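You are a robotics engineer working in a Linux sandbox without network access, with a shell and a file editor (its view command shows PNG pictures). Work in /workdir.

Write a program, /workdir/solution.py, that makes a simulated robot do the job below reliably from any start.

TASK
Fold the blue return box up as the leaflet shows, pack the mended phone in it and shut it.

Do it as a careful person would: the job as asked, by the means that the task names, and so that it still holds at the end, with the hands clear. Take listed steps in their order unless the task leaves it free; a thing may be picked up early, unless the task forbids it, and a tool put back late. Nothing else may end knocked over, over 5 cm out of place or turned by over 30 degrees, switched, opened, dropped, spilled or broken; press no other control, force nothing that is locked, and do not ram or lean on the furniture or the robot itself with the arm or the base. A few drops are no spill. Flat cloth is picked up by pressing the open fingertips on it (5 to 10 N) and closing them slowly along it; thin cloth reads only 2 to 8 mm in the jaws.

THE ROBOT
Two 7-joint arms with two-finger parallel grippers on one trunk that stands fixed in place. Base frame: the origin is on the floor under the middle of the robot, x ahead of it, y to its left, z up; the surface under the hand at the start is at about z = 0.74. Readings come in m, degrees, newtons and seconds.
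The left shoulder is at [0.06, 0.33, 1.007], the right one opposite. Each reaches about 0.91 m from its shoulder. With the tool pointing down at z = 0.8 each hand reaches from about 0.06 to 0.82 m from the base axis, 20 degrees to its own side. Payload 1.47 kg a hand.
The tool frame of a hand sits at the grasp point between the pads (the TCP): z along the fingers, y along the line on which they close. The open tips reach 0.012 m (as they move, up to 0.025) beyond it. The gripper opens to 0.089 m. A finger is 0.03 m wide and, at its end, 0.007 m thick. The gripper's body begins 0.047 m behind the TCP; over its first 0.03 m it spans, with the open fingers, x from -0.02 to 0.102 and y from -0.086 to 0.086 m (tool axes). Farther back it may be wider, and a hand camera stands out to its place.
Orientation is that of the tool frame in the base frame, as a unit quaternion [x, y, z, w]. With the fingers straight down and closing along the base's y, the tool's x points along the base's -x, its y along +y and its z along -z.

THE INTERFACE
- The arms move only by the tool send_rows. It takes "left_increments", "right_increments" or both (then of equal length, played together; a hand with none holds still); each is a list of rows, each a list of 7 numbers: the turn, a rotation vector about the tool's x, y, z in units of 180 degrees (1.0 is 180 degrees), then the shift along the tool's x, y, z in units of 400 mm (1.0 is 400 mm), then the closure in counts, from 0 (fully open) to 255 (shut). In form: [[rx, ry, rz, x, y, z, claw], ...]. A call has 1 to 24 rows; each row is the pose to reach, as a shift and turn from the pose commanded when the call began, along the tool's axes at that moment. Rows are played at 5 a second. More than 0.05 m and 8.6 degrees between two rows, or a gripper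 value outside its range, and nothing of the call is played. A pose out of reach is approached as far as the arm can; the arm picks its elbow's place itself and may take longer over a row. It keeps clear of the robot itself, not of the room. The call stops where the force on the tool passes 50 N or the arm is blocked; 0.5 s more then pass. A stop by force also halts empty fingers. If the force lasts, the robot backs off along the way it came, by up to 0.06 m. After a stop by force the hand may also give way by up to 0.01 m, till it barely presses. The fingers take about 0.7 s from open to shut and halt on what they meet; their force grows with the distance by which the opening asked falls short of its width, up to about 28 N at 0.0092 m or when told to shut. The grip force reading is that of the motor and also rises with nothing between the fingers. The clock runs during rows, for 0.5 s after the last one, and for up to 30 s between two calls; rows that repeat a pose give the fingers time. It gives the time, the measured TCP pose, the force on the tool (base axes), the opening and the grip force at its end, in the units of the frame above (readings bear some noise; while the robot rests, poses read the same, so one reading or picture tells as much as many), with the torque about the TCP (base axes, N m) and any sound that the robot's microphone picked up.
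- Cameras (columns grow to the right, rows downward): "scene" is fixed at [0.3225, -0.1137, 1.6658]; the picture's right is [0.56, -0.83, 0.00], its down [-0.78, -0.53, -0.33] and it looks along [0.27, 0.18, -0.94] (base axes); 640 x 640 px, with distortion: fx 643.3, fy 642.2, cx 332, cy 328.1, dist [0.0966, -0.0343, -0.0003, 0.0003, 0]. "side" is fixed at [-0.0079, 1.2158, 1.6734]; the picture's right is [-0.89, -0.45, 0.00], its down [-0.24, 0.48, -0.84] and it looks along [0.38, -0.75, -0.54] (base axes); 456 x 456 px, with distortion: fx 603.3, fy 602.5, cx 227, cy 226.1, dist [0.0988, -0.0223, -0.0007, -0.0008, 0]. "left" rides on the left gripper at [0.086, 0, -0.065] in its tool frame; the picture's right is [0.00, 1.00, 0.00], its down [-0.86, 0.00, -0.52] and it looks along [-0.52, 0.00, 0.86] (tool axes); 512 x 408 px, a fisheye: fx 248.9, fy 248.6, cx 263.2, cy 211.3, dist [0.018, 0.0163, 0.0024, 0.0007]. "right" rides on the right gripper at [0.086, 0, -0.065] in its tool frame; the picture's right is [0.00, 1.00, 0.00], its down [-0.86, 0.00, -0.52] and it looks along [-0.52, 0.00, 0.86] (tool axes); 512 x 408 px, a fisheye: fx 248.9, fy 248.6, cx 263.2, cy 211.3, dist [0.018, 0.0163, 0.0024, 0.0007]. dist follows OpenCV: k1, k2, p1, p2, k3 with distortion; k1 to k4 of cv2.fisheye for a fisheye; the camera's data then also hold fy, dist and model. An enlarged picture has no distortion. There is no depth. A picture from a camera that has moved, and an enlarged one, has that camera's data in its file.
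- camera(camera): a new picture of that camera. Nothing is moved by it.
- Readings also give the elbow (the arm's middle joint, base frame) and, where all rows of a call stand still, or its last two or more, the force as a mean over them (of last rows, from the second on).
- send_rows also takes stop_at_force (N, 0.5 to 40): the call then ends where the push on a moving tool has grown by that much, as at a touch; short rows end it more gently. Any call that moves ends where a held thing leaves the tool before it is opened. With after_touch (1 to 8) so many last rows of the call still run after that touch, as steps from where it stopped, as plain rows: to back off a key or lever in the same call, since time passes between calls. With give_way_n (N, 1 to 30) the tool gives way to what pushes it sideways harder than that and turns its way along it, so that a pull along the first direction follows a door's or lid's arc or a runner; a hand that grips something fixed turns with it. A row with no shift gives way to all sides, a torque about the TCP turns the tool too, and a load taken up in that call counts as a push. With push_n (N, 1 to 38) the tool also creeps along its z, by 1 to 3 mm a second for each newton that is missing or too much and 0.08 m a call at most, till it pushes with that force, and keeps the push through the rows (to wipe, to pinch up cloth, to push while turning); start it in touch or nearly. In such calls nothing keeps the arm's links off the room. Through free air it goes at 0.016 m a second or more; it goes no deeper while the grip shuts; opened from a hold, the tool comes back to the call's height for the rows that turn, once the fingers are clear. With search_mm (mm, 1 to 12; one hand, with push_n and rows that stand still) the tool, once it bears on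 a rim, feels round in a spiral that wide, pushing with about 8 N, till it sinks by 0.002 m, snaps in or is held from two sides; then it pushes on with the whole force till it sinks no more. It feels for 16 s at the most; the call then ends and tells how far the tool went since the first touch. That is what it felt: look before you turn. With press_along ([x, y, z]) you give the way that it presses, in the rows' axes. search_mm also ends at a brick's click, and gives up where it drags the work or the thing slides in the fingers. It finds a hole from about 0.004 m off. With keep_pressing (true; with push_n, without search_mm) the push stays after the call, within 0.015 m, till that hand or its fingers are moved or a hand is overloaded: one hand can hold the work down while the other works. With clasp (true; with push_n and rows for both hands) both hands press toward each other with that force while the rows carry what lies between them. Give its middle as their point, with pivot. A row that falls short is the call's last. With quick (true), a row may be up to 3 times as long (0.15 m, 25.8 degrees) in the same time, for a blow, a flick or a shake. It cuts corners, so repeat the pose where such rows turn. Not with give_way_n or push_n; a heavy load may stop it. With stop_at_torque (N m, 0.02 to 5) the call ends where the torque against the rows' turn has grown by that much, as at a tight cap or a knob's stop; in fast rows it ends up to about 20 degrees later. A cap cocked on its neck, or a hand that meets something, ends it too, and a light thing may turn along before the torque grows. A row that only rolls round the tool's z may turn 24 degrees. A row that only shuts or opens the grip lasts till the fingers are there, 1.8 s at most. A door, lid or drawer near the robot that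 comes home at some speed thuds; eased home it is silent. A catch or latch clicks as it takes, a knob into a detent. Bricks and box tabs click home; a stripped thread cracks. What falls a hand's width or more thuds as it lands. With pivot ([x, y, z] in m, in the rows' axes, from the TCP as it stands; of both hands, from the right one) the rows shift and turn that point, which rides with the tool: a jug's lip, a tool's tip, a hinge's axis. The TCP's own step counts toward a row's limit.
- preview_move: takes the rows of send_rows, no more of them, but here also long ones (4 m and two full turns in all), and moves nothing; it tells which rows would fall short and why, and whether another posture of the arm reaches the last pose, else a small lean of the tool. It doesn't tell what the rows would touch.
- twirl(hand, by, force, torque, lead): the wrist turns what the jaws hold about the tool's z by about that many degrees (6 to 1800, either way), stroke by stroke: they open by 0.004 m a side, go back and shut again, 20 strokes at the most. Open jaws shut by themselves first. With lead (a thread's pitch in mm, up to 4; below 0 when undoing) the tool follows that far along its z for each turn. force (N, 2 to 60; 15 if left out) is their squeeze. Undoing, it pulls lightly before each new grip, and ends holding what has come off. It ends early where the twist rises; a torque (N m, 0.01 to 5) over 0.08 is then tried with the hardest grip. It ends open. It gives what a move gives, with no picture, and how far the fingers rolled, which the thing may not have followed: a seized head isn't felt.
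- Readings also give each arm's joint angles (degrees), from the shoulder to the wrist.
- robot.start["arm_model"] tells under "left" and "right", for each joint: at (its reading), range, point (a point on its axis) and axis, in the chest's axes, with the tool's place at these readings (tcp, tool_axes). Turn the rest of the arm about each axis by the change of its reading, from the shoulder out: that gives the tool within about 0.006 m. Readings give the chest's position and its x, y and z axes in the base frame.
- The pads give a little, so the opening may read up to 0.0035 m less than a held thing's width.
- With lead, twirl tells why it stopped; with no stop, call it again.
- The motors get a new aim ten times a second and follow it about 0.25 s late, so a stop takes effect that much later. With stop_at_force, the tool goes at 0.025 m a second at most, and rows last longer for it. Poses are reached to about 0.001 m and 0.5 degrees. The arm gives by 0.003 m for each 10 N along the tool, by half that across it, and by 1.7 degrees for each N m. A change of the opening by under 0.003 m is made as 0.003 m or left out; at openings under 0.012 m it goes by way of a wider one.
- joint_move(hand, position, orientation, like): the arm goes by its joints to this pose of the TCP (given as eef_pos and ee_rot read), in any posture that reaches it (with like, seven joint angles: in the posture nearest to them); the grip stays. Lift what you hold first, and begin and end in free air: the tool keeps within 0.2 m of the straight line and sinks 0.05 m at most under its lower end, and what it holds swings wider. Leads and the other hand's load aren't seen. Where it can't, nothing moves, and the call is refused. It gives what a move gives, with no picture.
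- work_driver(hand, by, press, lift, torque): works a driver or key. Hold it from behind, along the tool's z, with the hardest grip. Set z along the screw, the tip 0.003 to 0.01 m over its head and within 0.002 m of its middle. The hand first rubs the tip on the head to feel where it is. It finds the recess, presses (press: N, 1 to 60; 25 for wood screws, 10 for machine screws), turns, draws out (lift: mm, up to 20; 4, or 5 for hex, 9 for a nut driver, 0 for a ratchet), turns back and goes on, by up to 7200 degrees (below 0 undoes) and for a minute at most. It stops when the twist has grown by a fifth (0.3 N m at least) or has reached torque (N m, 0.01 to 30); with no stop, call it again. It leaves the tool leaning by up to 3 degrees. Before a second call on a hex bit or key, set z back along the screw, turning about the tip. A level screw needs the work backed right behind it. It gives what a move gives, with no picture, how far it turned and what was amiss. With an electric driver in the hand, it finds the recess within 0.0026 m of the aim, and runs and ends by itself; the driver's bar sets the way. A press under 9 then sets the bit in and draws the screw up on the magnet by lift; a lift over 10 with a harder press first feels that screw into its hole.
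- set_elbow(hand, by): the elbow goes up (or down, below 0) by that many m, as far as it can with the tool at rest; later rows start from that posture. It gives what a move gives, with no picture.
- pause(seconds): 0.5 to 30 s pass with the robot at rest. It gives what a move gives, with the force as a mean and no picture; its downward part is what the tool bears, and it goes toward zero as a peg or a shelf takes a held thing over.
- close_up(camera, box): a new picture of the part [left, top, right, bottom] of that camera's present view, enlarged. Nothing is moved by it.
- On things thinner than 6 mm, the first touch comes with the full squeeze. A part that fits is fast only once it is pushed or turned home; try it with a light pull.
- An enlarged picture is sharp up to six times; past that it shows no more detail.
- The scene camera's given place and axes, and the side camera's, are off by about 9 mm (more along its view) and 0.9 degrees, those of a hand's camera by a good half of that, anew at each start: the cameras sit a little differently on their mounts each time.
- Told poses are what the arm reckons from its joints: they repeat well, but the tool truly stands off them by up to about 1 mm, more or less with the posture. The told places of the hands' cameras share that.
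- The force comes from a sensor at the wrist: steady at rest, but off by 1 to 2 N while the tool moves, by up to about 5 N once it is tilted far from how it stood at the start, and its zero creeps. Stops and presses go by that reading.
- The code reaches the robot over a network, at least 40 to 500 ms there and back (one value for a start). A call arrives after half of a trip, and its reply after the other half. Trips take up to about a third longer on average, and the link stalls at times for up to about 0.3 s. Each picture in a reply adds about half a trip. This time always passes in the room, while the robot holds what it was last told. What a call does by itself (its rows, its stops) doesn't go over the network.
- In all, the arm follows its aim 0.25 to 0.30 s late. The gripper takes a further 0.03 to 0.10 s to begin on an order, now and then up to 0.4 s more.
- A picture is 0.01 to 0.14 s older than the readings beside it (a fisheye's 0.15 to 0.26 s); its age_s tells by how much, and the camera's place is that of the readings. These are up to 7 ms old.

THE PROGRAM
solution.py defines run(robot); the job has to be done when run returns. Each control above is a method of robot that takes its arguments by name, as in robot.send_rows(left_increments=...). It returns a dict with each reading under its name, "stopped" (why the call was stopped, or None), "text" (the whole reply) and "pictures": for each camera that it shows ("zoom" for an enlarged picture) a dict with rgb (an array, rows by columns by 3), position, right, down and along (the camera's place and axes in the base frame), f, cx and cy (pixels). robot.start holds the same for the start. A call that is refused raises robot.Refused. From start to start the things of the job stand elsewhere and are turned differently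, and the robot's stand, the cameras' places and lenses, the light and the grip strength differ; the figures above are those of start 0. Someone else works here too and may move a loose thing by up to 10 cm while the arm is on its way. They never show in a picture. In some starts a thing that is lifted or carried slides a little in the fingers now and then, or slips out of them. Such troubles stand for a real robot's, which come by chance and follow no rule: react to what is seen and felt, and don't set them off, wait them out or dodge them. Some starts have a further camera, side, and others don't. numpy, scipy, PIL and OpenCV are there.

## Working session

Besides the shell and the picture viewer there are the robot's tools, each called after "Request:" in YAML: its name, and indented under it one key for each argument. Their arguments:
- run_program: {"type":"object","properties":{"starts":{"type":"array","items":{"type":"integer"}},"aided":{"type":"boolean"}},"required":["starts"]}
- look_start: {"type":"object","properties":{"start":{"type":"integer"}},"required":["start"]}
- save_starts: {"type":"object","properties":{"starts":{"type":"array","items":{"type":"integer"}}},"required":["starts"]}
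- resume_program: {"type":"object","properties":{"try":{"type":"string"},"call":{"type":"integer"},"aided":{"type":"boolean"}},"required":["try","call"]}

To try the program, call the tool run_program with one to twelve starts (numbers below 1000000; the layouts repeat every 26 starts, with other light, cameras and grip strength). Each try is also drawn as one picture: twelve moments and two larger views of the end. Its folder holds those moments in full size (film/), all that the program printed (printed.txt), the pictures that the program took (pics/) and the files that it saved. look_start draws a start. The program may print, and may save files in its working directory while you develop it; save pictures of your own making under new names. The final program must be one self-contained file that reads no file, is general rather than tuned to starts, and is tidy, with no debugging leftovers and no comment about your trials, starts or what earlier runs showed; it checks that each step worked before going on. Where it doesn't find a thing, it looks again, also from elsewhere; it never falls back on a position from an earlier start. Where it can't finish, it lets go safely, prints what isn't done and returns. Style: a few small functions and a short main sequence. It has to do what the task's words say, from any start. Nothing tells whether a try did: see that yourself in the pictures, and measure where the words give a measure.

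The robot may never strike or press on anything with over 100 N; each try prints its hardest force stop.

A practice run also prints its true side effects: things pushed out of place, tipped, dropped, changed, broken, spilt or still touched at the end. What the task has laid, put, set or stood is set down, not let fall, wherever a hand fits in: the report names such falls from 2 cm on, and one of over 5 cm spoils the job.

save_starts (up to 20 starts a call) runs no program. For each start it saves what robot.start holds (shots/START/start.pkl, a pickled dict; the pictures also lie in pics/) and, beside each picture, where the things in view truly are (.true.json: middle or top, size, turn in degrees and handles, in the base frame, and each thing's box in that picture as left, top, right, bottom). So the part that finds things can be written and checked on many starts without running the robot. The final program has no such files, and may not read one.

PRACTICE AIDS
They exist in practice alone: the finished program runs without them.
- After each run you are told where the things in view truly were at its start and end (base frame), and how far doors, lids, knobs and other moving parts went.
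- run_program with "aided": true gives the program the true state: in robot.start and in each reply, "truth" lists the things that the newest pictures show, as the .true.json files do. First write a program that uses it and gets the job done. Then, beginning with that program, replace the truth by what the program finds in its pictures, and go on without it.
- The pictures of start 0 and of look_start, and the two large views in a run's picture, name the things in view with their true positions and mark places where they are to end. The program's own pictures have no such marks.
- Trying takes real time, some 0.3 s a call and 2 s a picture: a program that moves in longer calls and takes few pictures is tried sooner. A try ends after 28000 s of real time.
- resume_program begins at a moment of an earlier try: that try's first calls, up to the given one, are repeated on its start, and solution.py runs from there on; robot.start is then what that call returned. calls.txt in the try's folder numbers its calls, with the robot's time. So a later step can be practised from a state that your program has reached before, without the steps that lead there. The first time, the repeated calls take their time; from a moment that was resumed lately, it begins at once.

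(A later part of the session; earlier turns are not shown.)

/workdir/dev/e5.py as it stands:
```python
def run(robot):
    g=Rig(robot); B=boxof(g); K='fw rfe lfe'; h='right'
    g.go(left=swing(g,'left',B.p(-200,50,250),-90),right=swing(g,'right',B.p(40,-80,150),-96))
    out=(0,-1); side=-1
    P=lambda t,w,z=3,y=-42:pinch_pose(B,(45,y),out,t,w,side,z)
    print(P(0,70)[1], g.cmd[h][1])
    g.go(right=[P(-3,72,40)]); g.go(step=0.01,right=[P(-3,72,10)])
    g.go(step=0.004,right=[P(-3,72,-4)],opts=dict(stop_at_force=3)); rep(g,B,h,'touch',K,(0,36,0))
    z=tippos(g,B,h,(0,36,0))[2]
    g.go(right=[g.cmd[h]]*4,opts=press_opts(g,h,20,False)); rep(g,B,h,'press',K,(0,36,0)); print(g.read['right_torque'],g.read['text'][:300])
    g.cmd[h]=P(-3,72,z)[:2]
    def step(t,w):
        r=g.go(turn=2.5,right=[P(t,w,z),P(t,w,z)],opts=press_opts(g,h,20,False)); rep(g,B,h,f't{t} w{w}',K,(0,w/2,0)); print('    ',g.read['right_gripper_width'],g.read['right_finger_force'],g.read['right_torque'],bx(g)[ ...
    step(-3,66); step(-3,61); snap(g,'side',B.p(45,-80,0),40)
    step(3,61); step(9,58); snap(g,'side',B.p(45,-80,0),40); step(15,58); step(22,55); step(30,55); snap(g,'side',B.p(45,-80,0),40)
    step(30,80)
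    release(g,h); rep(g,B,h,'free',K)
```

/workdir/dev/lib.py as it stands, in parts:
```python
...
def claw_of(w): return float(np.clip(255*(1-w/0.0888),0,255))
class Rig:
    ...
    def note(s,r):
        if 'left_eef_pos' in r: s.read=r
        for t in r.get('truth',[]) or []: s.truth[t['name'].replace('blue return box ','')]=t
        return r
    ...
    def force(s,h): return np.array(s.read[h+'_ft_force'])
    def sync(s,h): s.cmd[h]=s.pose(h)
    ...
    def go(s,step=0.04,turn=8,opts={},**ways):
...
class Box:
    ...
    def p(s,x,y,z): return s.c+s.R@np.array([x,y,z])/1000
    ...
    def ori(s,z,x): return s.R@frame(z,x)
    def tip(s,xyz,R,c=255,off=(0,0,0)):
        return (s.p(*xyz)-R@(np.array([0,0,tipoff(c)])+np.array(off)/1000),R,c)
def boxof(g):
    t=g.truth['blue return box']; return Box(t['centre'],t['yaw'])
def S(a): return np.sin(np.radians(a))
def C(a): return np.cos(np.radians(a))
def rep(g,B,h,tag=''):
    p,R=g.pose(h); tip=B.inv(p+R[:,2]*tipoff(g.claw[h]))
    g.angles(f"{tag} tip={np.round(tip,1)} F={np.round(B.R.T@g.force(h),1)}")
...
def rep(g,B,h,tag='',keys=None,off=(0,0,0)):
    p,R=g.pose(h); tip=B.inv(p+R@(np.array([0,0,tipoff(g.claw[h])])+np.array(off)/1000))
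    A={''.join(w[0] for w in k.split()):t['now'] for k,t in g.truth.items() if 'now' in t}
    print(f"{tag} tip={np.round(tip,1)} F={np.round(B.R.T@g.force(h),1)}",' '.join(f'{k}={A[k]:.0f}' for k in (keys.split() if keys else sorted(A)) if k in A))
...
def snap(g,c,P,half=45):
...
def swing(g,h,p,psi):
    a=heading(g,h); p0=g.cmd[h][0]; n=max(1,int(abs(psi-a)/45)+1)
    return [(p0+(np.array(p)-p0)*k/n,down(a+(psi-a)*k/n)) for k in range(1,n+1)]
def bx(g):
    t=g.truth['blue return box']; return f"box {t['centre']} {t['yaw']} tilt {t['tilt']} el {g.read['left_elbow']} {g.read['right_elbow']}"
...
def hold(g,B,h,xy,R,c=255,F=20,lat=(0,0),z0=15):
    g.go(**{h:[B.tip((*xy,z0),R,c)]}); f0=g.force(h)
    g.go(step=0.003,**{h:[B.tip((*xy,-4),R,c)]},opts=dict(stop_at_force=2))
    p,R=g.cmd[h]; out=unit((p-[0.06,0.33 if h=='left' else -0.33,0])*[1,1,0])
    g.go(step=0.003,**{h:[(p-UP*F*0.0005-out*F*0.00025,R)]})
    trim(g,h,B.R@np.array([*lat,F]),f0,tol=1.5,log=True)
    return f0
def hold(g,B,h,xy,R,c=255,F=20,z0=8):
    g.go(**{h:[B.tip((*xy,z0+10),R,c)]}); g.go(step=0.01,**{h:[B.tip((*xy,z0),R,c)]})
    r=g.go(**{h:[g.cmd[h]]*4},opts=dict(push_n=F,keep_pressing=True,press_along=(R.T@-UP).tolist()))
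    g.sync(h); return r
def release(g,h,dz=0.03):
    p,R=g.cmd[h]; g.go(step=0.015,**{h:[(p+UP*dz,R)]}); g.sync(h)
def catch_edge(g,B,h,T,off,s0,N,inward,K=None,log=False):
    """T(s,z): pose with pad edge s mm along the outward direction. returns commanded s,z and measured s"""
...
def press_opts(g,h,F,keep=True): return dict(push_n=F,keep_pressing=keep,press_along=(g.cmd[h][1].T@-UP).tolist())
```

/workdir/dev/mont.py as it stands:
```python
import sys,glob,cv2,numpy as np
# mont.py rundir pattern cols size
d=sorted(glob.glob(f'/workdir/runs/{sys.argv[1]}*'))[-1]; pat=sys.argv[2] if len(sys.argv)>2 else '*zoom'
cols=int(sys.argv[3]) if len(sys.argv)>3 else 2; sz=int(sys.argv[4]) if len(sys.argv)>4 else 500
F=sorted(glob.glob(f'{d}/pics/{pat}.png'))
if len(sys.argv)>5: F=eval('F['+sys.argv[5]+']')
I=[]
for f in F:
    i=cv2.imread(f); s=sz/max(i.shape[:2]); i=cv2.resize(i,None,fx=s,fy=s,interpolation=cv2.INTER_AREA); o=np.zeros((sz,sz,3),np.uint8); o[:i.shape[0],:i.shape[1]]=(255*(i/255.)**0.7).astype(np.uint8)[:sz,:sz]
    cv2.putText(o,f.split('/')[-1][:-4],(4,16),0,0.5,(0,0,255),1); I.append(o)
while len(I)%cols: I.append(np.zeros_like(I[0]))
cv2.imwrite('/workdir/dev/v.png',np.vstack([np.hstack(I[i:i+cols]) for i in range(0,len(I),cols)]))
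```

Request:
run_program:
  starts: [6]
  aided: true

```text
start 6: the program ran to its end; ended at 26 s after 18 calls; force stops 0; side effects: none; picture: runs/018_start6/film.png
truly, at the start (base frame, m): blue return box middle [0.458, 0.104, 0.741], turned -96.0 degrees; mended phone middle [0.56, -0.242, 0.748], turned 41.0 degrees; blue return box inside top [0.462, 0.104, 0.743], turned -96.0 degrees; blue return box left inner wall middle [0.475, 0.28, 0.741], turned to 0.0 degrees (shut 90.0, open 0.0); blue return box left wall top middle [0.473, 0.253, 0.741], turned to 0.0 degrees (shut 90.0, open 0.0); blue return box left outer wall middle [0.47, 0.226, 0.741], turned to 0.0 degrees (shut 90.0, open 0.0); blue return box left back ear middle [0.548, 0.215, 0.741], turned to 0.0 degrees (shut 90.0, open 0.0); blue return box right inner wall middle [0.44, -0.072, 0.741], turned to 0.0 degrees (shut 90.0, open 0.0); blue return box left front ear middle [0.391, 0.231, 0.741], turned to -0.0 degrees (shut 90.0, open 0.0); blue return box left lid wing middle [0.629, 0.192, 0.741], turned to 0.0 degrees (shut 90.0, open 0.0); blue return box right wall top middle [0.443, -0.045, 0.741], turned to 0.0 degrees (shut 90.0, open 0.0); blue return box right outer wall middle [0.445, -0.018, 0.741], turned to 0.0 degrees (shut 90.0, open 0.0); blue return box back wall middle [0.538, 0.096, 0.741], turned to -0.0 degrees (shut 90.0, open 0.0); blue return box right front ear middle [0.367, -0.007, 0.741], turned to -0.0 degrees (shut 90.0, open 0.0); blue return box right back ear middle [0.525, -0.022, 0.741], turned to 0.0 degrees (shut 90.0, open 0.0); blue return box front wall middle [0.378, 0.112, 0.741], turned to 0.0 degrees (shut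 90.0, open 0.0)
truly, at the end (base frame, m): blue return box middle [0.458, 0.105, 0.742], turned -96.0 degrees; mended phone middle [0.56, -0.242, 0.748], turned 41.0 degrees; blue return box inside top [0.462, 0.104, 0.743], turned -96.0 degrees; blue return box front wall middle [0.379, 0.113, 0.742], turned to 0.0 degrees (shut 90.0, open 0.0); blue return box right front ear middle [0.368, -0.006, 0.742], turned to 0.0 degrees (shut 90.0, open 0.0); blue return box right outer wall middle [0.446, -0.017, 0.742], turned to 0.0 degrees (shut 90.0, open 0.0); blue return box right wall top middle [0.444, -0.044, 0.742], turned to -0.0 degrees (shut 90.0, open 0.0); blue return box right inner wall middle [0.441, -0.071, 0.742], turned to -0.0 degrees (shut 90.0, open 0.0); blue return box right back ear middle [0.525, -0.022, 0.742], turned to 0.0 degrees (shut 90.0, open 0.0); blue return box back wall middle [0.539, 0.097, 0.742], turned to -0.0 degrees (shut 90.0, open 0.0); blue return box left front ear middle [0.391, 0.231, 0.742], turned to 0.0 degrees (shut 90.0, open 0.0); blue return box left outer wall middle [0.47, 0.227, 0.742], turned to 0.0 degrees (shut 90.0, open 0.0); blue return box left wall top middle [0.473, 0.254, 0.742], turned to -0.0 degrees (shut 90.0, open 0.0); blue return box left back ear middle [0.549, 0.216, 0.742], turned to 0.0 degrees (shut 90.0, open 0.0); blue return box right lid wing middle [0.609, -0.015, 0.742], turned to 0.0 degrees (shut 90.0, open 0.0); blue return box lid middle [0.617, 0.089, 0.742], turned to 0.0 degrees (shut 90.0, open 0.0)
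truly, parts that move: blue return box left inner wall turns from 90 (shut) to 0 (open) degrees: 0 at the start, 0 to 0 on the way, -0 at the end; blue return box left wall top turns from 90 (shut) to 0 (open) degrees: 0 at the start, 0 to 0 on the way, -0 at the end; blue return box left outer wall turns from 90 (shut) to 0 (open) degrees: 0 at the start, 0 to 0 on the way, 0 at the end; blue return box left back ear turns from 90 (shut) to 0 (open) degrees: 0 at the start, 0 to 0 on the way, 0 at the end; blue return box right inner wall turns from 90 (shut) to 0 (open) degrees: 0 at the start, 0 to 0 on the way, -0 at the end; blue return box left front ear turns from 90 (shut) to 0 (open) degrees: -0 at the start, -0 to -0 on the way, 0 at the end; blue return box left lid wing turns from 90 (shut) to 0 (open) degrees: 0 at the start, 0 to 0 on the way, 0 at the end; blue return box right wall top turns from 90 (shut) to 0 (open) degrees: 0 at the start, 0 to 0 on the way, -0 at the end
[[ 0.1045  0.9945  0.    ]
 [ 0.9945 -0.1045  0.    ]
 [ 0.      0.     -1.    ]] [[-0.1045 -0.9945  0.    ]
 [-0.9945  0.1045  0.    ]
 [ 0.      0.     -1.    ]]
touch tip=[  7.6 -88.4  49.8] F=[0.3 0.2 0.2] fw=0 rfe=-0 lfe=-0
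press tip=[  8.4 -87.8  25.7] F=[-0.   0.1 -0.3] fw=0 rfe=-0 lfe=-0
[0.0, 0.02, 0.0] time: 15.7
left_eef_pos: [0.5287, 0.2977, 0.9897]
left_ee_rot: [-0.706, 0.708, 0.001, 0.0]
left_ft_force: [0.1, 0.0, -0.1]
left_mean force: [0.15, -0.07, -0.05]
left_torque: [0.0, 0.01, 0.01]
left_gripper_width: 0.0887
left_finger_force: 0.0
left_joint angles: [-84.9, 15.6, 95.4, 113.4, -16.7, 69.1,
t-3 w66 tip=[  9.2 -87.4  13.5] F=[ 0.2  0.1 -0.3] fw=0 rfe=-0 lfe=-0
     0.066 0.1 [0.01, 0.01, 0.0] box [0.458, 0.104, 0.741] -96.0 tilt 0 el [0.
t-3 w61 tip=[ 10.2 -86.4   8.7] F=[-0.1  0.2 -0.2] fw=0 rfe=-0 lfe=-0
     0.0608 0.0 [-0.01, 0.02, -0.01] box [0.458, 0.104, 0.741] -96.0 tilt 0 el [0.
t3 w61 tip=[ 10.3 -86.4   8.8] F=[ 0.   0.  -0.3] fw=0 rfe=-0 lfe=-0
     0.0608 0.0 [0.0, 0.0, -0.01] box [0.458, 0.104, 0.741] -96.0 tilt 0 el [0.
t9 w58 tip=[ 11.7 -86.    8.2] F=[-0.   0.1 -0.2] fw=0 rfe=-0 lfe=-0
     0.0608 0.0 [0.0, 0.0, -0.01] box [0.458, 0.104, 0.741] -96.0 tilt 0 el [0.
t15 w58 tip=[ 11.7 -86.2   8.3] F=[-0.   0.1 -0.3] fw=0 rfe=-0 lfe=-0
     0.058 0.1 [0.0, 0.02, 0.0] box [0.458, 0.104, 0.741] -96.0 tilt 0 el [0.
t22 w55 tip=[ 13.2 -85.7   7.7] F=[-0.1  0.2 -0.3] fw=0 rfe=-0 lfe=-0
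     0.058 0.1 [-0.02, 0.03, 0.0] box [0.458, 0.104, 0.741] -96.0 tilt 0 el [0.
t30 w55 tip=[ 13.2 -85.7   7.7] F=[-0.1  0.2 -0.2] fw=0 rfe=-0 lfe=-0
     0.0549 0.0 [-0.01, 0.03, 0.0] box [0.458, 0.104, 0.741] -96.0 tilt 0 el [0.
t30 w80 tip=[  8.3 -86.    3.6] F=[ 2.7 -1.3 11.5] fw=0 rfe=0 lfe=0
     0.0812 5.8 [-0.37, 0.15, -0.12] box [0.459, 0.105, 0.742] -96.0 tilt 0 el [0.
  stopped: stopped in row 3 (right hand): the held thing left the tool; the commanded pose is now the measured one
free tip=[ 59.2 -72.5  20.5] F=[-0.1  0.4  0.2] fw=0 rfe=0 lfe=0
```

```bash
cd /workdir; sed -i 's/side=-1/side=1/; s/(0,36,0)/(0,-36,0)/g; s#(0,w\/2,0)#(0,-w/2,0)#; /print(P(0,70)/d; s/,g.read\[.text.\]\[:300\]//' dev/e5.py; cat dev/lib.py dev/e5.py > solution.py; grep -n "off\|w/2" dev/e5.py | head
```

```text
12:        r=g.go(turn=2.5,right=[P(t,w,z),P(t,w,z)],opts=press_opts(g,h,20,False)); rep(g,B,h,f't{t} w{w}',K,(0,-w/2,0)); print('    ',g.read['right_gripper_width'],g.read['right_finger_force'],g.read['right_torque'],bx(g)[:45])
```

Request:
run_program:
  starts: [6]
  aided: true

```text
start 6: the program ran to its end; ended at 30 s after 18 calls; force stops 0; side effects: none; picture: runs/019_start6/film.png
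truly, at the start (base frame, m): blue return box middle [0.458, 0.104, 0.741], turned -96.0 degrees; mended phone middle [0.56, -0.242, 0.748], turned 41.0 degrees; blue return box inside top [0.462, 0.104, 0.743], turned -96.0 degrees; blue return box left inner wall middle [0.475, 0.28, 0.741], turned to 0.0 degrees (shut 90.0, open 0.0); blue return box left wall top middle [0.473, 0.253, 0.741], turned to 0.0 degrees (shut 90.0, open 0.0); blue return box left outer wall middle [0.47, 0.226, 0.741], turned to 0.0 degrees (shut 90.0, open 0.0); blue return box left back ear middle [0.548, 0.215, 0.741], turned to 0.0 degrees (shut 90.0, open 0.0); blue return box right inner wall middle [0.44, -0.072, 0.741], turned to 0.0 degrees (shut 90.0, open 0.0); blue return box left front ear middle [0.391, 0.231, 0.741], turned to -0.0 degrees (shut 90.0, open 0.0); blue return box left lid wing middle [0.629, 0.192, 0.741], turned to 0.0 degrees (shut 90.0, open 0.0); blue return box right wall top middle [0.443, -0.045, 0.741], turned to 0.0 degrees (shut 90.0, open 0.0); blue return box right outer wall middle [0.445, -0.018, 0.741], turned to 0.0 degrees (shut 90.0, open 0.0); blue return box back wall middle [0.538, 0.096, 0.741], turned to -0.0 degrees (shut 90.0, open 0.0); blue return box right front ear middle [0.367, -0.007, 0.741], turned to -0.0 degrees (shut 90.0, open 0.0); blue return box right back ear middle [0.525, -0.022, 0.741], turned to 0.0 degrees (shut 90.0, open 0.0); blue return box front wall middle [0.378, 0.112, 0.741], turned to 0.0 degrees (shut 90.0, open 0.0)
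truly, at the end (base frame, m): blue return box middle [0.466, 0.104, 0.742], turned -95.0 degrees; mended phone middle [0.56, -0.242, 0.748], turned 41.0 degrees; blue return box inside top [0.47, 0.104, 0.743], turned -95.0 degrees; blue return box front wall middle [0.386, 0.112, 0.742], turned to 0.2 degrees (shut 90.0, open 0.0); blue return box right front ear middle [0.377, -0.007, 0.742], turned to 0.2 degrees (shut 90.0, open 0.0); blue return box right outer wall middle [0.455, -0.018, 0.742], turned to 0.3 degrees (shut 90.0, open 0.0); blue return box right wall top middle [0.453, -0.045, 0.742], turned to -0.0 degrees (shut 90.0, open 0.0); blue return box right inner wall middle [0.45, -0.072, 0.742], turned to -0.0 degrees (shut 90.0, open 0.0); blue return box left front ear middle [0.398, 0.231, 0.742], turned to 0.0 degrees (shut 90.0, open 0.0); blue return box back wall middle [0.547, 0.097, 0.742], turned to -0.0 degrees (shut 90.0, open 0.0); blue return box right back ear middle [0.534, -0.022, 0.742], turned to 0.2 degrees (shut 90.0, open 0.0); blue return box left outer wall middle [0.478, 0.226, 0.742], turned to 0.2 degrees (shut 90.0, open 0.0); blue return box left wall top middle [0.48, 0.254, 0.742], turned to -0.0 degrees (shut 90.0, open 0.0); blue return box left back ear middle [0.556, 0.216, 0.742], turned to 0.0 degrees (shut 90.0, open 0.0); blue return box left inner wall middle [0.483, 0.28, 0.742], turned to -0.0 degrees (shut 90.0, open 0.0); blue return box lid middle [0.625, 0.09, 0.741], turned to -0.0 degrees (shut 90.0, open 0.0)
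truly, parts that move: blue return box left inner wall turns from 90 (shut) to 0 (open) degrees: 0 at the start, 0 to 0 on the way, -0 at the end; blue return box left wall top turns from 90 (shut) to 0 (open) degrees: 0 at the start, 0 to 0 on the way, -0 at the end; blue return box left outer wall turns from 90 (shut) to 0 (open) degrees: 0 at the start, 0 to 0.4 on the way, 0.2 at the end; blue return box left back ear turns from 90 (shut) to 0 (open) degrees: 0 at the start, 0 to 0 on the way, 0 at the end; blue return box right inner wall turns from 90 (shut) to 0 (open) degrees: 0 at the start, 0 to 0 on the way, -0 at the end; blue return box left front ear turns from 90 (shut) to 0 (open) degrees: -0 at the start, -0 to -0 on the way, 0 at the end; blue return box left lid wing turns from 90 (shut) to 0 (open) degrees: 0 at the start, 0 to 0 on the way, 0 at the end; blue return box right wall top turns from 90 (shut) to 0 (open) degrees: 0 at the start, 0 to 0 on the way, -0 at the end
touch tip=[ 45.  -42.3   4.4] F=[0.2 0.3 0.2] fw=0 rfe=-0 lfe=-0
press tip=[ 44.6 -42.9   2. ] F=[ 8.7 -4.9 20.4] fw=0 rfe=0 lfe=0
[-0.16, 0.41, 0.11]
t-3 w66 tip=[ 43.5 -44.1   2.6] F=[ 6.  -5.5 19.9] fw=0 rfe=0 lfe=0
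     0.0685 7.1 [-0.16, 0.75, 0.08] box [0.457, 0.106, 0.741] -96.0 tilt 0 el [0.
t-3 w61 tip=[ 42.6 -45.    2. ] F=[ 3.3 -7.2 17.8] fw=0 rfe=0 lfe=-0
     0.0639 8.2 [-0.19, 0.58, -0.04] box [0.456, 0.106, 0.741] -96.0 tilt 0 el [0.
t3 w61 tip=[ 41.5 -41.2  -0.6] F=[ 2.8 -4.2 18.2] fw=1 rfe=0 lfe=-0
     0.0657 15.7 [-0.14, -0.41, -0.03] box [0.458, 0.107, 0.741] -96.0 tilt 0 el [0.
t9 w58 tip=[ 41.  -40.9  -6.1] F=[ 0.3 -1.2 16.3] fw=-0 rfe=0 lfe=0
     0.0595 4.9 [0.02, 0.45, -0.04] box [0.46, 0.107, 0.742] -96.0 tilt 0 el [0.1
t15 w58 tip=[ 40.8 -42.2 -12. ] F=[ 1.2 -2.9 19.2] fw=-0 rfe=0 lfe=0
     0.0608 5.8 [-0.05, 0.48, -0.13] box [0.46, 0.107, 0.742] -96.0 tilt 0 el [0.1
t22 w55 tip=[ 40.5 -46.1 -17. ] F=[-0.9 -4.7 16.3] fw=-0 rfe=0 lfe=0
     0.0577 5.3 [-0.03, 0.53, -0.02] box [0.461, 0.107, 0.742] -96.0 tilt 0 el [0.
  stopped: stopped in row 5 (right hand): the held thing left the tool; the commanded pose is now the measured one
t30 w55 tip=[ 40.5 -42.4 -16.1] F=[ 0.1 -0.7  3.2] fw=0 rfe=0 lfe=0
     0.0555 0.1 [0.07, 0.0, -0.02] box [0.466, 0.107, 0.742] -96.0 tilt 0 el [0.
t30 w80 tip=[ 44.8 -41.5 -12.5] F=[0.  1.9 3.2] fw=0 rfe=0 lfe=0
     0.0822 1.5 [0.02, -0.06, -0.03] box [0.468, 0.105, 0.741] -95.0 tilt 0 el [0.
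free tip=[ 44.9 -77.7  35.5] F=[ 0.2  0.3 -0.1] fw=0 rfe=0 lfe=0
```

```bash
cd /workdir; python3 dev/mont.py 019 '*zoom' 3 450; cat runs/019_start6/calls.txt | cut -c1-200 | head -30
```

```text
1 5.5 s send_rows
2 8.6 s send_rows
3 9.8 s send_rows
4 11.3 s send_rows
5 12.6 s send_rows
6 14.6 s send_rows
7 15.7 s send_rows
8 17.3 s send_rows
9 17.4 s close_up
10 19.5 s send_rows
11 21.5 s send_rows
12 21.6 s close_up
13 23.8 s send_rows
14 25.9 s send_rows
15 27.3 s send_rows
16 27.4 s close_up
17 28.8 s send_rows
18 30.0 s send_rows
```

View /workdir/dev/v.png

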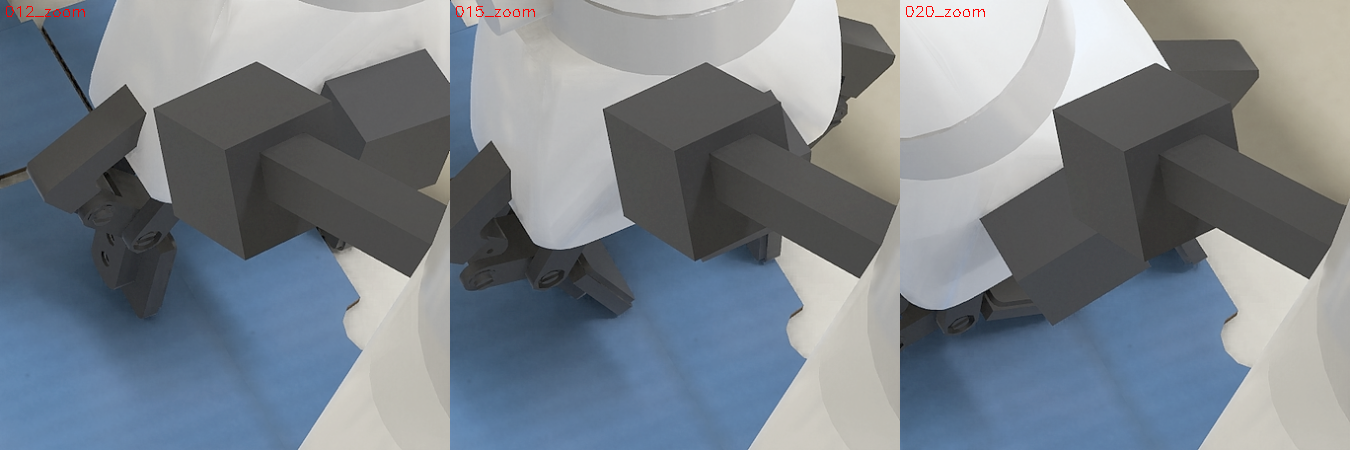

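```bash
cd /workdir; ls runs/017_start6/pics runs/017_start6/film; python3 - <<'EOF'
import cv2,glob,numpy as np
f=sorted(glob.glob('/workdir/runs/017_start6/pics/*side.png'))[-1]
a=cv2.resize(cv2.imread(f),(800,800),interpolation=cv2.INTER_CUBIC)
b=cv2.imread(sorted(glob.glob('/workdir/runs/017_start6/film/*.png'))[8]); print(b.shape)
b=cv2.resize(b,(int(800*b.shape[1]/b.shape[0]),800))
cv2.imwrite('/workdir/dev/v.png',np.hstack([a,b]))
EOF
```

```text
runs/017_start6/film:
00_0s.png
01_5s.png
02_5s.png
03_11s.png
04_17s.png
05_17s.png
06_22s.png
07_22s.png
08_28s.png
09_34s.png
10_34s.png
11_37s.png

runs/017_start6/pics:
000_left.json
000_left.png
000_right.json
000_right.png
000_scene.json
000_scene.png
000_side.json
000_side.png
023_side.json
023_side.png
(400, 640, 3)
```

View /workdir/dev/v.png

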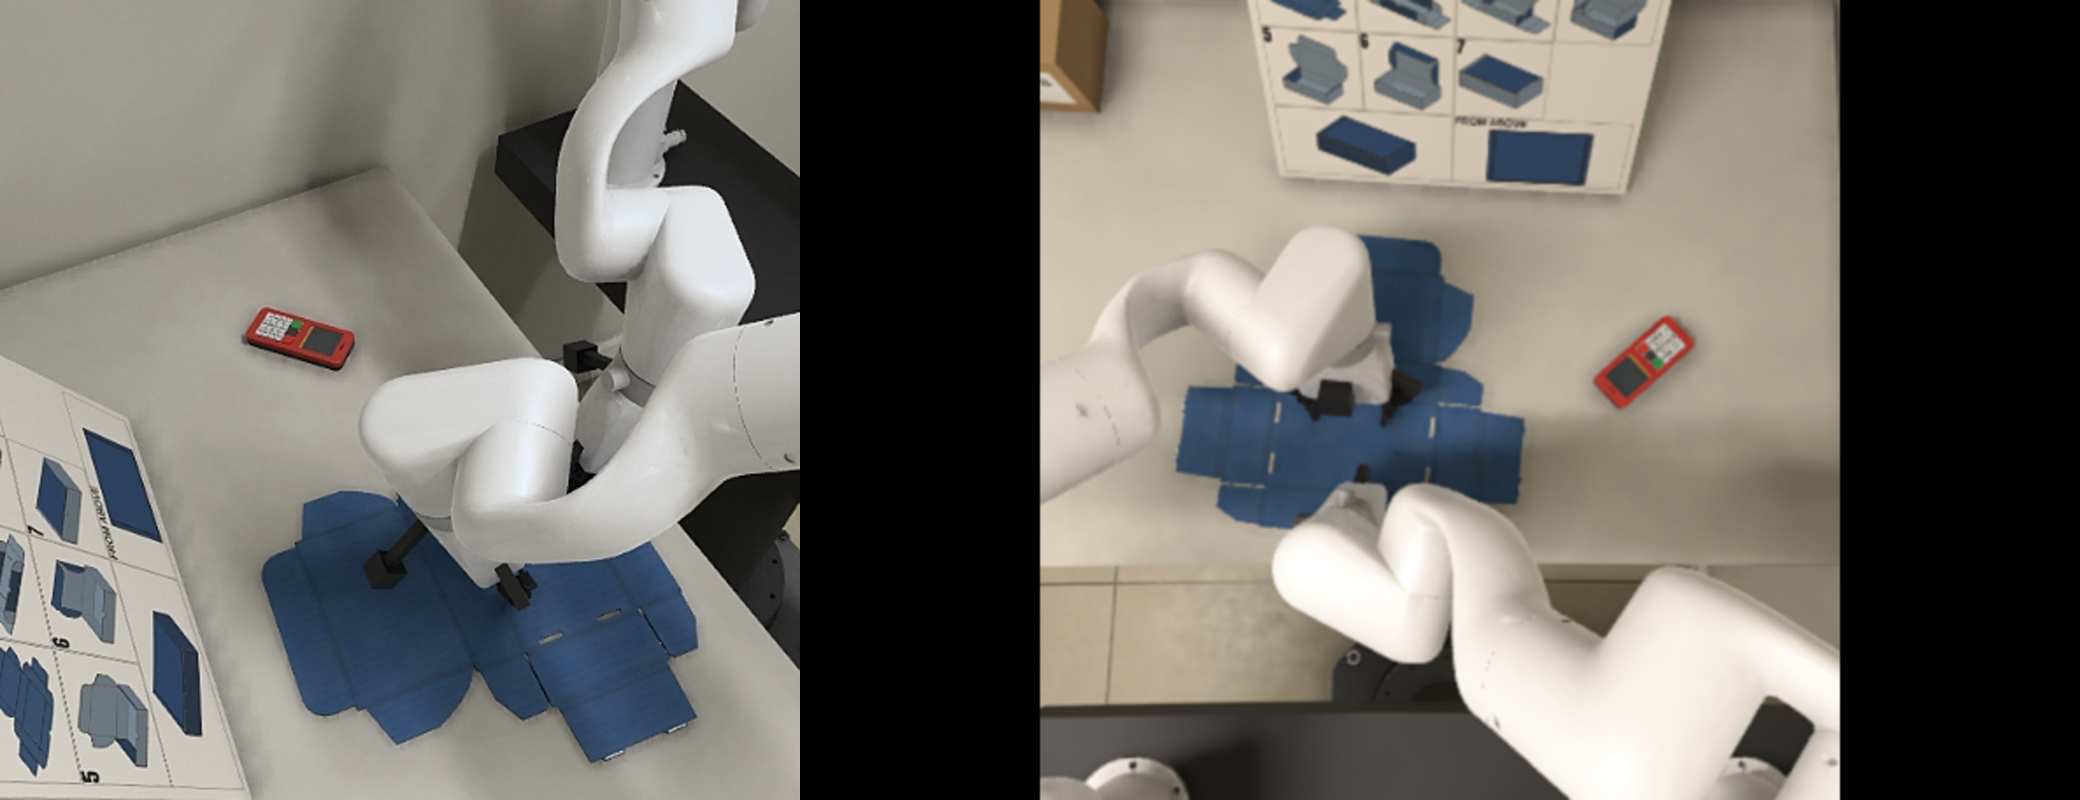

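```bash
cd /workdir; cat > dev/e4.py <<'EOF'
def run(robot):
    g=Rig(robot); B=boxof(g); K='fw rfe lfe'
    g.go(left=swing(g,'left',B.p(-80,90,150),-6),right=swing(g,'right',B.p(100,-130,150),-96))
    RL=B.ori([0,-S(22),-C(22)],[0,1,0])
    hold(g,B,'left',(-42,-4),RL,c=claw_of(0.075),F=30,z0=18); rep(g,B,'left','hold',K); print(bx(g),g.read['left_torque'])
    B=boxof(g)
    w=30; c=claw_of(w/1000); RR=B.ori([0,S(9),-C(9)],[1,0,0]); off=(0,w/2,0); X=-32
    T=lambda y,z:B.tip((X,-y,z),RR,c,off)
    g.go(right=[T(125,60)])
    y,z0,y1,f0=catch_edge(g,B,'right',T,off,102,9,np.array([0,1,0]),K,True)
    print('holder',B.R.T@g.force('left'),bx(g))
    for A in (5,10,15,20,25,30):
        g.go(step=0.003,right=[T(y-48*(1-C(a)),z0+48*S(a)) for a in (A-2.5,A)]); rep(g,B,'right',f'lift {A}',K,off)
    print(bx(g))
    g.go(step=0.005,right=[T(112,25),T(112,2.5)]); rep(g,B,'right',f'free',K,off)
    if g.truth['front wall']['now']<3: return
    B=boxof(g); X=70
    g.go(step=0.02,right=[T(112,4)])
    g.go(step=0.004,right=[T(110,2.5),T(103,2.5),T(96,12),T(90,20),T(80,25)]); rep(g,B,'right',f'under',K,off);print(bx(g))
    RR=B.ori([0,0,-1],[1,0,0])
    for x,z,t in ((58,30,0),(58,30,20),(35,25,0),(25,12,0),(22,8,0),(22,5,0),(22,5,10)):
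        g.go(step=0.004,right=[T(58,30),T(x,z)]); 
        if t: g.note(robot.pause(seconds=t))
        rep(g,B,'right',f'x{x}',K,off)
        g.go(step=0.008,right=[T(58,30),T(90,15)]); rep(g,B,'right',f'  back',K,off)
    print(bx(g))
EOF
cat dev/lib.py dev/e4.py > solution.py
```

```text
(no output)
```

Request:
run_program:
  starts: [6]
  aided: true

```text
start 6: the program ran to its end; ended at 39 s after 24 calls; force stops 0; side effects: return box is still touched; picture: runs/020_start6/film.png
truly, at the start (base frame, m): blue return box middle [0.458, 0.104, 0.741], turned -96.0 degrees; mended phone middle [0.56, -0.242, 0.748], turned 41.0 degrees; blue return box inside top [0.462, 0.104, 0.743], turned -96.0 degrees; blue return box left inner wall middle [0.475, 0.28, 0.741], turned to 0.0 degrees (shut 90.0, open 0.0); blue return box left wall top middle [0.473, 0.253, 0.741], turned to 0.0 degrees (shut 90.0, open 0.0); blue return box left outer wall middle [0.47, 0.226, 0.741], turned to 0.0 degrees (shut 90.0, open 0.0); blue return box left back ear middle [0.548, 0.215, 0.741], turned to 0.0 degrees (shut 90.0, open 0.0); blue return box right inner wall middle [0.44, -0.072, 0.741], turned to 0.0 degrees (shut 90.0, open 0.0); blue return box left front ear middle [0.391, 0.231, 0.741], turned to -0.0 degrees (shut 90.0, open 0.0); blue return box left lid wing middle [0.629, 0.192, 0.741], turned to 0.0 degrees (shut 90.0, open 0.0); blue return box right wall top middle [0.443, -0.045, 0.741], turned to 0.0 degrees (shut 90.0, open 0.0); blue return box right outer wall middle [0.445, -0.018, 0.741], turned to 0.0 degrees (shut 90.0, open 0.0); blue return box back wall middle [0.538, 0.096, 0.741], turned to -0.0 degrees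 (shut 90.0, open 0.0); blue return box right front ear middle [0.367, -0.007, 0.741], turned to -0.0 degrees (shut 90.0, open 0.0); blue return box right back ear middle [0.525, -0.022, 0.741], turned to 0.0 degrees (shut 90.0, open 0.0); blue return box front wall middle [0.378, 0.112, 0.741], turned to 0.0 degrees (shut 90.0, open 0.0)
truly, at the end (base frame, m): blue return box middle [0.466, 0.102, 0.741], turned -95.0 degrees; mended phone middle [0.56, -0.242, 0.748], turned 41.0 degrees; blue return box inside top [0.47, 0.102, 0.743], turned -95.0 degrees; blue return box front wall middle [0.386, 0.11, 0.741], turned to 0.0 degrees (shut 90.0, open 0.0); blue return box left outer wall middle [0.477, 0.224, 0.742], turned to 0.2 degrees (shut 90.0, open 0.0); blue return box back wall middle [0.546, 0.095, 0.742], turned to 0.1 degrees (shut 90.0, open 0.0); blue return box left front ear middle [0.398, 0.229, 0.742], turned to 0.1 degrees (shut 90.0, open 0.0); blue return box left wall top middle [0.48, 0.251, 0.742], turned to 0.0 degrees (shut 90.0, open 0.0); blue return box left back ear middle [0.556, 0.214, 0.742], turned to 0.2 degrees (shut 90.0, open 0.0); blue return box left inner wall middle [0.482, 0.278, 0.742], turned to -0.0 degrees (shut 90.0, open 0.0); blue return box right front ear middle [0.375, -0.009, 0.742], turned to 0.0 degrees (shut 90.0, open 0.0); blue return box right outer wall middle [0.454, -0.02, 0.742], turned to 0.2 degrees (shut 90.0, open 0.0); blue return box lid middle [0.624, 0.087, 0.742], turned to -0.1 degrees (shut 90.0, open 0.0); blue return box left lid wing middle [0.636, 0.191, 0.742], turned to 0.0 degrees (shut 90.0, open 0.0); blue return box right back ear middle [0.533, -0.024, 0.742], turned to 0.0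 degrees (shut 90.0, open 0.0); blue return box right wall top middle [0.451, -0.047, 0.742], turned to -0.0 degrees (shut 90.0, open 0.0)
truly, parts that move: blue return box left inner wall turns from 90 (shut) to 0 (open) degrees: 0 at the start, 0 to 0 on the way, -0 at the end; blue return box left wall top turns from 90 (shut) to 0 (open) degrees: 0 at the start, 0 to 0 on the way, 0 at the end; blue return box left outer wall turns from 90 (shut) to 0 (open) degrees: 0 at the start, 0 to 0.2 on the way, 0.2 at the end; blue return box left back ear turns from 90 (shut) to 0 (open) degrees: 0 at the start, 0 to 0.2 on the way, 0.2 at the end; blue return box right inner wall turns from 90 (shut) to 0 (open) degrees: 0 at the start, 0 to 0 on the way, 0 at the end; blue return box left front ear turns from 90 (shut) to 0 (open) degrees: -0 at the start, -0 to 0.1 on the way, 0.1 at the end; blue return box left lid wing turns from 90 (shut) to 0 (open) degrees: 0 at the start, 0 to 0 on the way, 0 at the end; blue return box right wall top turns from 90 (shut) to 0 (open) degrees: 0 at the start, 0 to 0 on the way, -0 at the end
hold tip=[-39.9  -3.7   7.1] F=[-2.6 -9.6 30.5] fw=0 rfe=-0 lfe=0
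box [0.459, 0.104, 0.741] -96.0 tilt 0 el [0.274, 0.3589, 1.2119] [0.0869, -0.2901, 1.301] [0.42, -0.12, 0.14]
edge 101.0 1.2 tip=[ -31.9 -102.4    1.4] F=[-0.4 -2.6  0. ] fw=0 rfe=-0 lfe=0
edge 97.5 1.0 tip=[ -31.8 -100.5    1. ] F=[ 0.8 -4.1  1.9] fw=0 rfe=0 lfe=0
edge 94.3 1.5 tip=[-31.8 -99.    1.2] F=[ 1.5 -6.6  1.3] fw=0 rfe=0 lfe=0
edge 92.8 1.8 tip=[-31.8 -98.1   1.2] F=[ 2.1 -7.6  1.7] fw=0 rfe=0 lfe=0
edge 91.8 2.3 tip=[-31.7 -97.2   1.2] F=[ 1.7 -7.4  0.2] fw=0 rfe=0 lfe=0
edge 90.8 2.2 tip=[-31.7 -96.9   1.3] F=[ 1.6 -7.7  0.2] fw=0 rfe=0 lfe=0
edge 89.8 2.1 tip=[-31.7 -96.7   1.3] F=[ 1.6 -8.2  0.4] fw=0 rfe=0 lfe=0
holder [-3.0573 -3.4384 29.8   ] box [0.465, 0.103, 0.741] -96.0 tilt 0 el [0.274, 0.358, 1.212] [0.185, -0.1679, 1.223]
lift 5 tip=[-31.5 -96.1   4.5] F=[ 0.8 -7.3 -1.5] fw=4 rfe=0 lfe=0
lift 10 tip=[-31.3 -95.5   7.2] F=[ 1.3 -7.1 -2.2] fw=7 rfe=0 lfe=0
lift 15 tip=[-31.2 -94.8  10.5] F=[ 1.5 -8.3 -2.7] fw=11 rfe=0 lfe=0
lift 20 tip=[-32.  -85.8  18.5] F=[-0.5  0.5 -0.3] fw=0 rfe=0 lfe=0
lift 25 tip=[-32.  -84.8  22.6] F=[ 0.1  0.3 -0.4] fw=0 rfe=0 lfe=0
lift 30 tip=[-31.9 -83.2  25.8] F=[ 0.1  0.1 -0.5] fw=0 rfe=0 lfe=0
box [0.466, 0.102, 0.741] -95.0 tilt 0 el [0.274, 0.3589, 1.2121] [0.1819, -0.1762, 1.231]
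free tip=[ -31.6 -111.3    2.5] F=[0.1 0.1 0. ] fw=0 rfe=0 lfe=0
```

```bash
cd /workdir; cat >> dev/lib.py <<'EOF'
def boxof(g):
    t=g.truth['blue return box']; B=Box(t['centre'],t['yaw'])
    if t['tilt']>1 and 'back wall' in g.truth: B=Box(np.array(g.truth['back wall']['pivot'])-B.R@[0,0.0564,0],t['yaw'])
    return B
def bx(g):
    t=g.truth['blue return box']; return f"box {t['centre']} {t['yaw']} tilt {t['tilt']}"
EOF
cat > dev/e6.py <<'EOF'
def run(robot):
    g=Rig(robot); B=boxof(g); K='fw bw l'
    g.go(left=swing(g,'left',B.p(-42,110,150),-6),right=swing(g,'right',B.p(60,-130,150),-96))
    RL=B.ori([0,-S(10),-C(10)],[0,1,0])
    hold(g,B,'left',(-32,72),RL,c=claw_of(0.075),F=25,z0=14); rep(g,B,'left','hold',K)
    B=boxof(g)
    w=30; c=claw_of(w/1000); off=(0,w/2,0); X=-32
    T=lambda y,z,a=9:B.tip((X,-y,z),B.ori([0,S(a),-C(a)],[1,0,0]),c,off)
    g.go(right=[T(125,60)])
    y,z0,y1,f0=catch_edge(g,B,'right',T,off,101,6,np.array([0,1,0]),K,True)
    for A in (3,6,10,14,18,22,26,30,35,40):
        g.go(step=0.004,right=[T(y-160*(1-C(a))-A*0.04,z0+160*S(a),9+a*0.6) for a in (A-2,A)]); rep(g,B,'right',f'lift {A}',K,off)
    print(bx(g))
    g.go(step=0.01,right=[T(125,90,30),T(125,5,30)]); rep(g,B,'right',f'free',K,off); print(bx(g)); snap(g,'side',B.p(0,0,30),100)
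    if g.truth['back wall']['now']<5: return
    B=boxof(g)
    g.go(step=0.01,right=[T(90,5,30)]); rep(g,B,'right',f'under',K,off)
    release(g,'left',0.04); rep(g,B,'right',f'released',K,off); print(bx(g))
    RL=B.ori([0,-S(22),-C(22)],[0,1,0])
    g.go(left=[B.tip((-42,-4,50),RL,claw_of(0.075))]); g.go(step=0.01,left=[B.tip((-42,-4,24),RL,claw_of(0.075))])
    g.go(left=[g.cmd['left']]*8,opts=press_opts(g,'left',15,False)); g.sync('left'); rep(g,B,'left','hold',K)
    g.go(left=[g.cmd['left']]*5,opts=press_opts(g,'left',32,True)); g.sync('left'); rep(g,B,'left','hold',K)
    rep(g,B,'right',f'pressed',K,off); print(bx(g)); snap(g,'side',B.p(0,0,30),100)
    for y,z in ((88,12),(85,18),(80,24),(72,29),(64,32),(56,33),(46,32),(38,27),(32,20)):
        g.go(step=0.004,right=[T(y,z,30)]); rep(g,B,'right',f'push',K,off); print('     ',bx(g))
    g.go(step=0.008,right=[T(58,33,30),T(90,15,30)]); rep(g,B,'right',f'  back',K,off)
EOF
cat dev/lib.py dev/e6.py > solution.py
```

```text
(no output)
```

Request:
run_program:
  starts: [6]
  aided: true

```text
start 6: the program ran to its end; ended at 68 s after 44 calls; force stops 0; side effects: return box is still touched; picture: runs/021_start6/film.png
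truly, at the start (base frame, m): blue return box middle [0.458, 0.104, 0.741], turned -96.0 degrees; mended phone middle [0.56, -0.242, 0.748], turned 41.0 degrees; blue return box inside top [0.462, 0.104, 0.743], turned -96.0 degrees; blue return box left inner wall middle [0.475, 0.28, 0.741], turned to 0.0 degrees (shut 90.0, open 0.0); blue return box left wall top middle [0.473, 0.253, 0.741], turned to 0.0 degrees (shut 90.0, open 0.0); blue return box left outer wall middle [0.47, 0.226, 0.741], turned to 0.0 degrees (shut 90.0, open 0.0); blue return box left back ear middle [0.548, 0.215, 0.741], turned to 0.0 degrees (shut 90.0, open 0.0); blue return box right inner wall middle [0.44, -0.072, 0.741], turned to 0.0 degrees (shut 90.0, open 0.0); blue return box left front ear middle [0.391, 0.231, 0.741], turned to -0.0 degrees (shut 90.0, open 0.0); blue return box left lid wing middle [0.629, 0.192, 0.741], turned to 0.0 degrees (shut 90.0, open 0.0); blue return box right wall top middle [0.443, -0.045, 0.741], turned to 0.0 degrees (shut 90.0, open 0.0); blue return box right outer wall middle [0.445, -0.018, 0.741], turned to 0.0 degrees (shut 90.0, open 0.0); blue return box back wall middle [0.538, 0.096, 0.741], turned to -0.0 degrees (shut 90.0, open 0.0); blue return box right front ear middle [0.367, -0.007, 0.741], turned to -0.0 degrees (shut 90.0, open 0.0); blue return box right back ear middle [0.525, -0.022, 0.741], turned to 0.0 degrees (shut 90.0, open 0.0); blue return box front wall middle [0.378, 0.112, 0.741], turned to 0.0 degrees (shut 90.0, open 0.0)
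truly, at the end (base frame, m): blue return box middle [0.471, 0.101, 0.741], turned -96.0 degrees; mended phone middle [0.56, -0.242, 0.748], turned 41.0 degrees; blue return box inside top [0.475, 0.101, 0.743], turned -96.0 degrees; blue return box front wall middle [0.402, 0.108, 0.761], turned to 57.1 degrees (shut 90.0, open 0.0); blue return box left outer wall middle [0.483, 0.223, 0.742], turned to 1.1 degrees (shut 90.0, open 0.0); blue return box back wall middle [0.551, 0.093, 0.746], turned to 9.7 degrees (shut 90.0, open 0.0); blue return box left front ear middle [0.414, 0.227, 0.761], turned to -0.0 degrees (shut 90.0, open 0.0); blue return box left wall top middle [0.486, 0.25, 0.742], turned to -0.0 degrees (shut 90.0, open 0.0); blue return box left back ear middle [0.561, 0.212, 0.745], turned to 0.4 degrees (shut 90.0, open 0.0); blue return box left inner wall middle [0.488, 0.277, 0.743], turned to -0.0 degrees (shut 90.0, open 0.0); blue return box right front ear middle [0.391, -0.011, 0.761], turned to -0.0 degrees (shut 90.0, open 0.0); blue return box lid middle [0.628, 0.085, 0.759], turned to 0.2 degrees (shut 90.0, open 0.0); blue return box right outer wall middle [0.459, -0.021, 0.742], turned to 0.9 degrees (shut 90.0, open 0.0); blue return box left lid wing middle [0.64, 0.189, 0.759], turned to 0.6 degrees (shut 90.0, open 0.0); blue return box right back ear middle [0.538, -0.026, 0.745], turned to 0.1 degrees (shut 90.0, open 0.0); blue return box right wall top middle [0.456, -0.048, 0.742], turned to -0.0 degrees (shut 90.0, open 0.0)
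truly, parts that move: blue return box left inner wall turns from 90 (shut) to 0 (open) degrees: 0 at the start, 0 to 0 on the way, -0 at the end; blue return box left wall top turns from 90 (shut) to 0 (open) degrees: 0 at the start, 0 to 0 on the way, -0 at the end; blue return box left outer wall turns from 90 (shut) to 0 (open) degrees: 0 at the start, 0 to 1.4 on the way, 1.1 at the end; blue return box left back ear turns from 90 (shut) to 0 (open) degrees: 0 at the start, 0 to 0.4 on the way, 0.4 at the end; blue return box right inner wall turns from 90 (shut) to 0 (open) degrees: 0 at the start, 0 to 0 on the way, 0 at the end; blue return box left front ear turns from 90 (shut) to 0 (open) degrees: -0 at the start, -0 to -0 on the way, -0 at the end; blue return box left lid wing turns from 90 (shut) to 0 (open) degrees: 0 at the start, 0 to 0.6 on the way, 0.6 at the end; blue return box right wall top turns from 90 (shut) to 0 (open) degrees: 0 at the start, 0 to 0 on the way, -0 at the end
0 1.6 tip=[ -32.3 -100.2    1.2] F=[ 1.5 -5.2  1.3] fw=-0 bw=0 l=0
edge 94.0 2.0 tip=[-32.4 -99.8   1.1] F=[ 1.5 -6.1  1.7] fw=-0 bw=0 l=0
lift 3 tip=[-32.3 -98.7   9.2] F=[ 0.4 -5.6 -0.3] fw=0 bw=3 l=0
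lift 6 tip=[-32.3 -98.   17.2] F=[-0.2 -5.1 -0.6] fw=1 bw=5 l=0
lift 10 tip=[-32.2 -96.2  28.2] F=[ 1.  -5.4 -0.5] fw=3 bw=9 l=0
lift 14 tip=[-32.3 -93.5  39.6] F=[ 1.1 -5.7 -0.4] fw=4 bw=12 l=0
lift 18 tip=[-32.3 -90.5  50.1] F=[ 0.9 -5.6  0.1] fw=5 bw=16 l=0
lift 22 tip=[-32.3 -86.3  61.5] F=[ 1.7 -6.1  0.4] fw=5 bw=20 l=0
lift 26 tip=[-32.6 -81.9  71.8] F=[ 2.  -6.4  0.6] fw=5 bw=24 l=0
lift 30 tip=[-32.7 -76.5  81.8] F=[ 2.5 -6.2  1.5] fw=5 bw=28 l=1
lift 35 tip=[-33.1 -68.9  94.7] F=[ 2.4 -6.3  2.4] fw=5 bw=33 l=1
lift 40 tip=[-33.  -59.8 105.9] F=[ 3.3 -7.   3.6] fw=5 bw=38 l=1
box [0.475, 0.102, 0.777] -96.0 tilt 39
free tip=[ -32.5 -125.3    5.1] F=[-0.3  0.3  0.4] fw=0 bw=6 l=1
box [0.463, 0.103, 0.748] -96.0 tilt 6
under tip=[-32.  -91.2   4.8] F=[ 1.2 -2.9  0.1] fw=-0 bw=8 l=1
  stopped: stopped in row 3 (left hand): the held thing left the tool; the commanded pose is now the measured one
released tip=[-32.1 -89.7   4.9] F=[-0.2  0.5 -0.2] fw=0 bw=9 l=0
box [0.465, 0.103, 0.749] -96.0 tilt 8
hold tip=[-40.9  -1.5  10.1] F=[-1.2 -1.6 13.2] fw=10 bw=10 l=0
hold tip=[-40.4  -0.7   6.7] F=[-3.1 -8.  33.1] fw=15 bw=10 l=0
pressed tip=[-31.7 -90.3   3.7] F=[ 0.2 -2.2 -5.6] fw=15 bw=10 l=0
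box [0.469, 0.101, 0.741] -96.0 tilt 0
push tip=[-31.4 -88.1  10.2] F=[ 0.4 -2.5 -5.7] fw=23 bw=10 l=0
      box [0.469, 0.101, 0.741] -95.0 tilt 0
push tip=[-31.4 -85.5  16.3] F=[ 0.1 -2.3 -5.3] fw=30 bw=10 l=0
      box [0.47, 0.101, 0.741] -95.0 tilt 0
push tip=[-31.3 -80.8  23. ] F=[ 1.  -3.1 -4.4] fw=40 bw=10 l=0
      box [0.47, 0.101, 0.741] -95.0 tilt 0
push tip=[-31.7 -74.5  29.3] F=[ 2.3 -6.1 -1.1] fw=50 bw=10 l=0
      box [0.47, 0.101, 0.741] -95.0 tilt 0
push tip=[-33.  -67.3  32.1] F=[ 1.  -5.9 -1.5] fw=60 bw=10 l=0
      box [0.47, 0.101, 0.741] -96.0 tilt 0
push tip=[-33.2 -59.1  35. ] F=[ 0.7 -6.3  0.9] fw=73 bw=10 l=0
      box [0.47, 0.101, 0.741] -96.0 tilt 0
push tip=[-33.8 -47.3  35.7] F=[ 0.7 -4.8  2.8] fw=93 bw=10 l=0
      box [0.47, 0.101, 0.741] -96.0 tilt 0
push tip=[-34.5 -41.   33.8] F=[ 3.4 -9.3  8.3] fw=103 bw=10 l=0
      box [0.47, 0.101, 0.741] -96.0 tilt 0
push tip=[-37.6 -36.5  32.1] F=[  6.1 -17.1  17.6] fw=111 bw=10 l=0
      box [0.471, 0.101, 0.741] -96.0 tilt 0
  back tip=[-31.7 -89.6  15. ] F=[ 0.   0.5 -0.4] fw=57 bw=10 l=0
```

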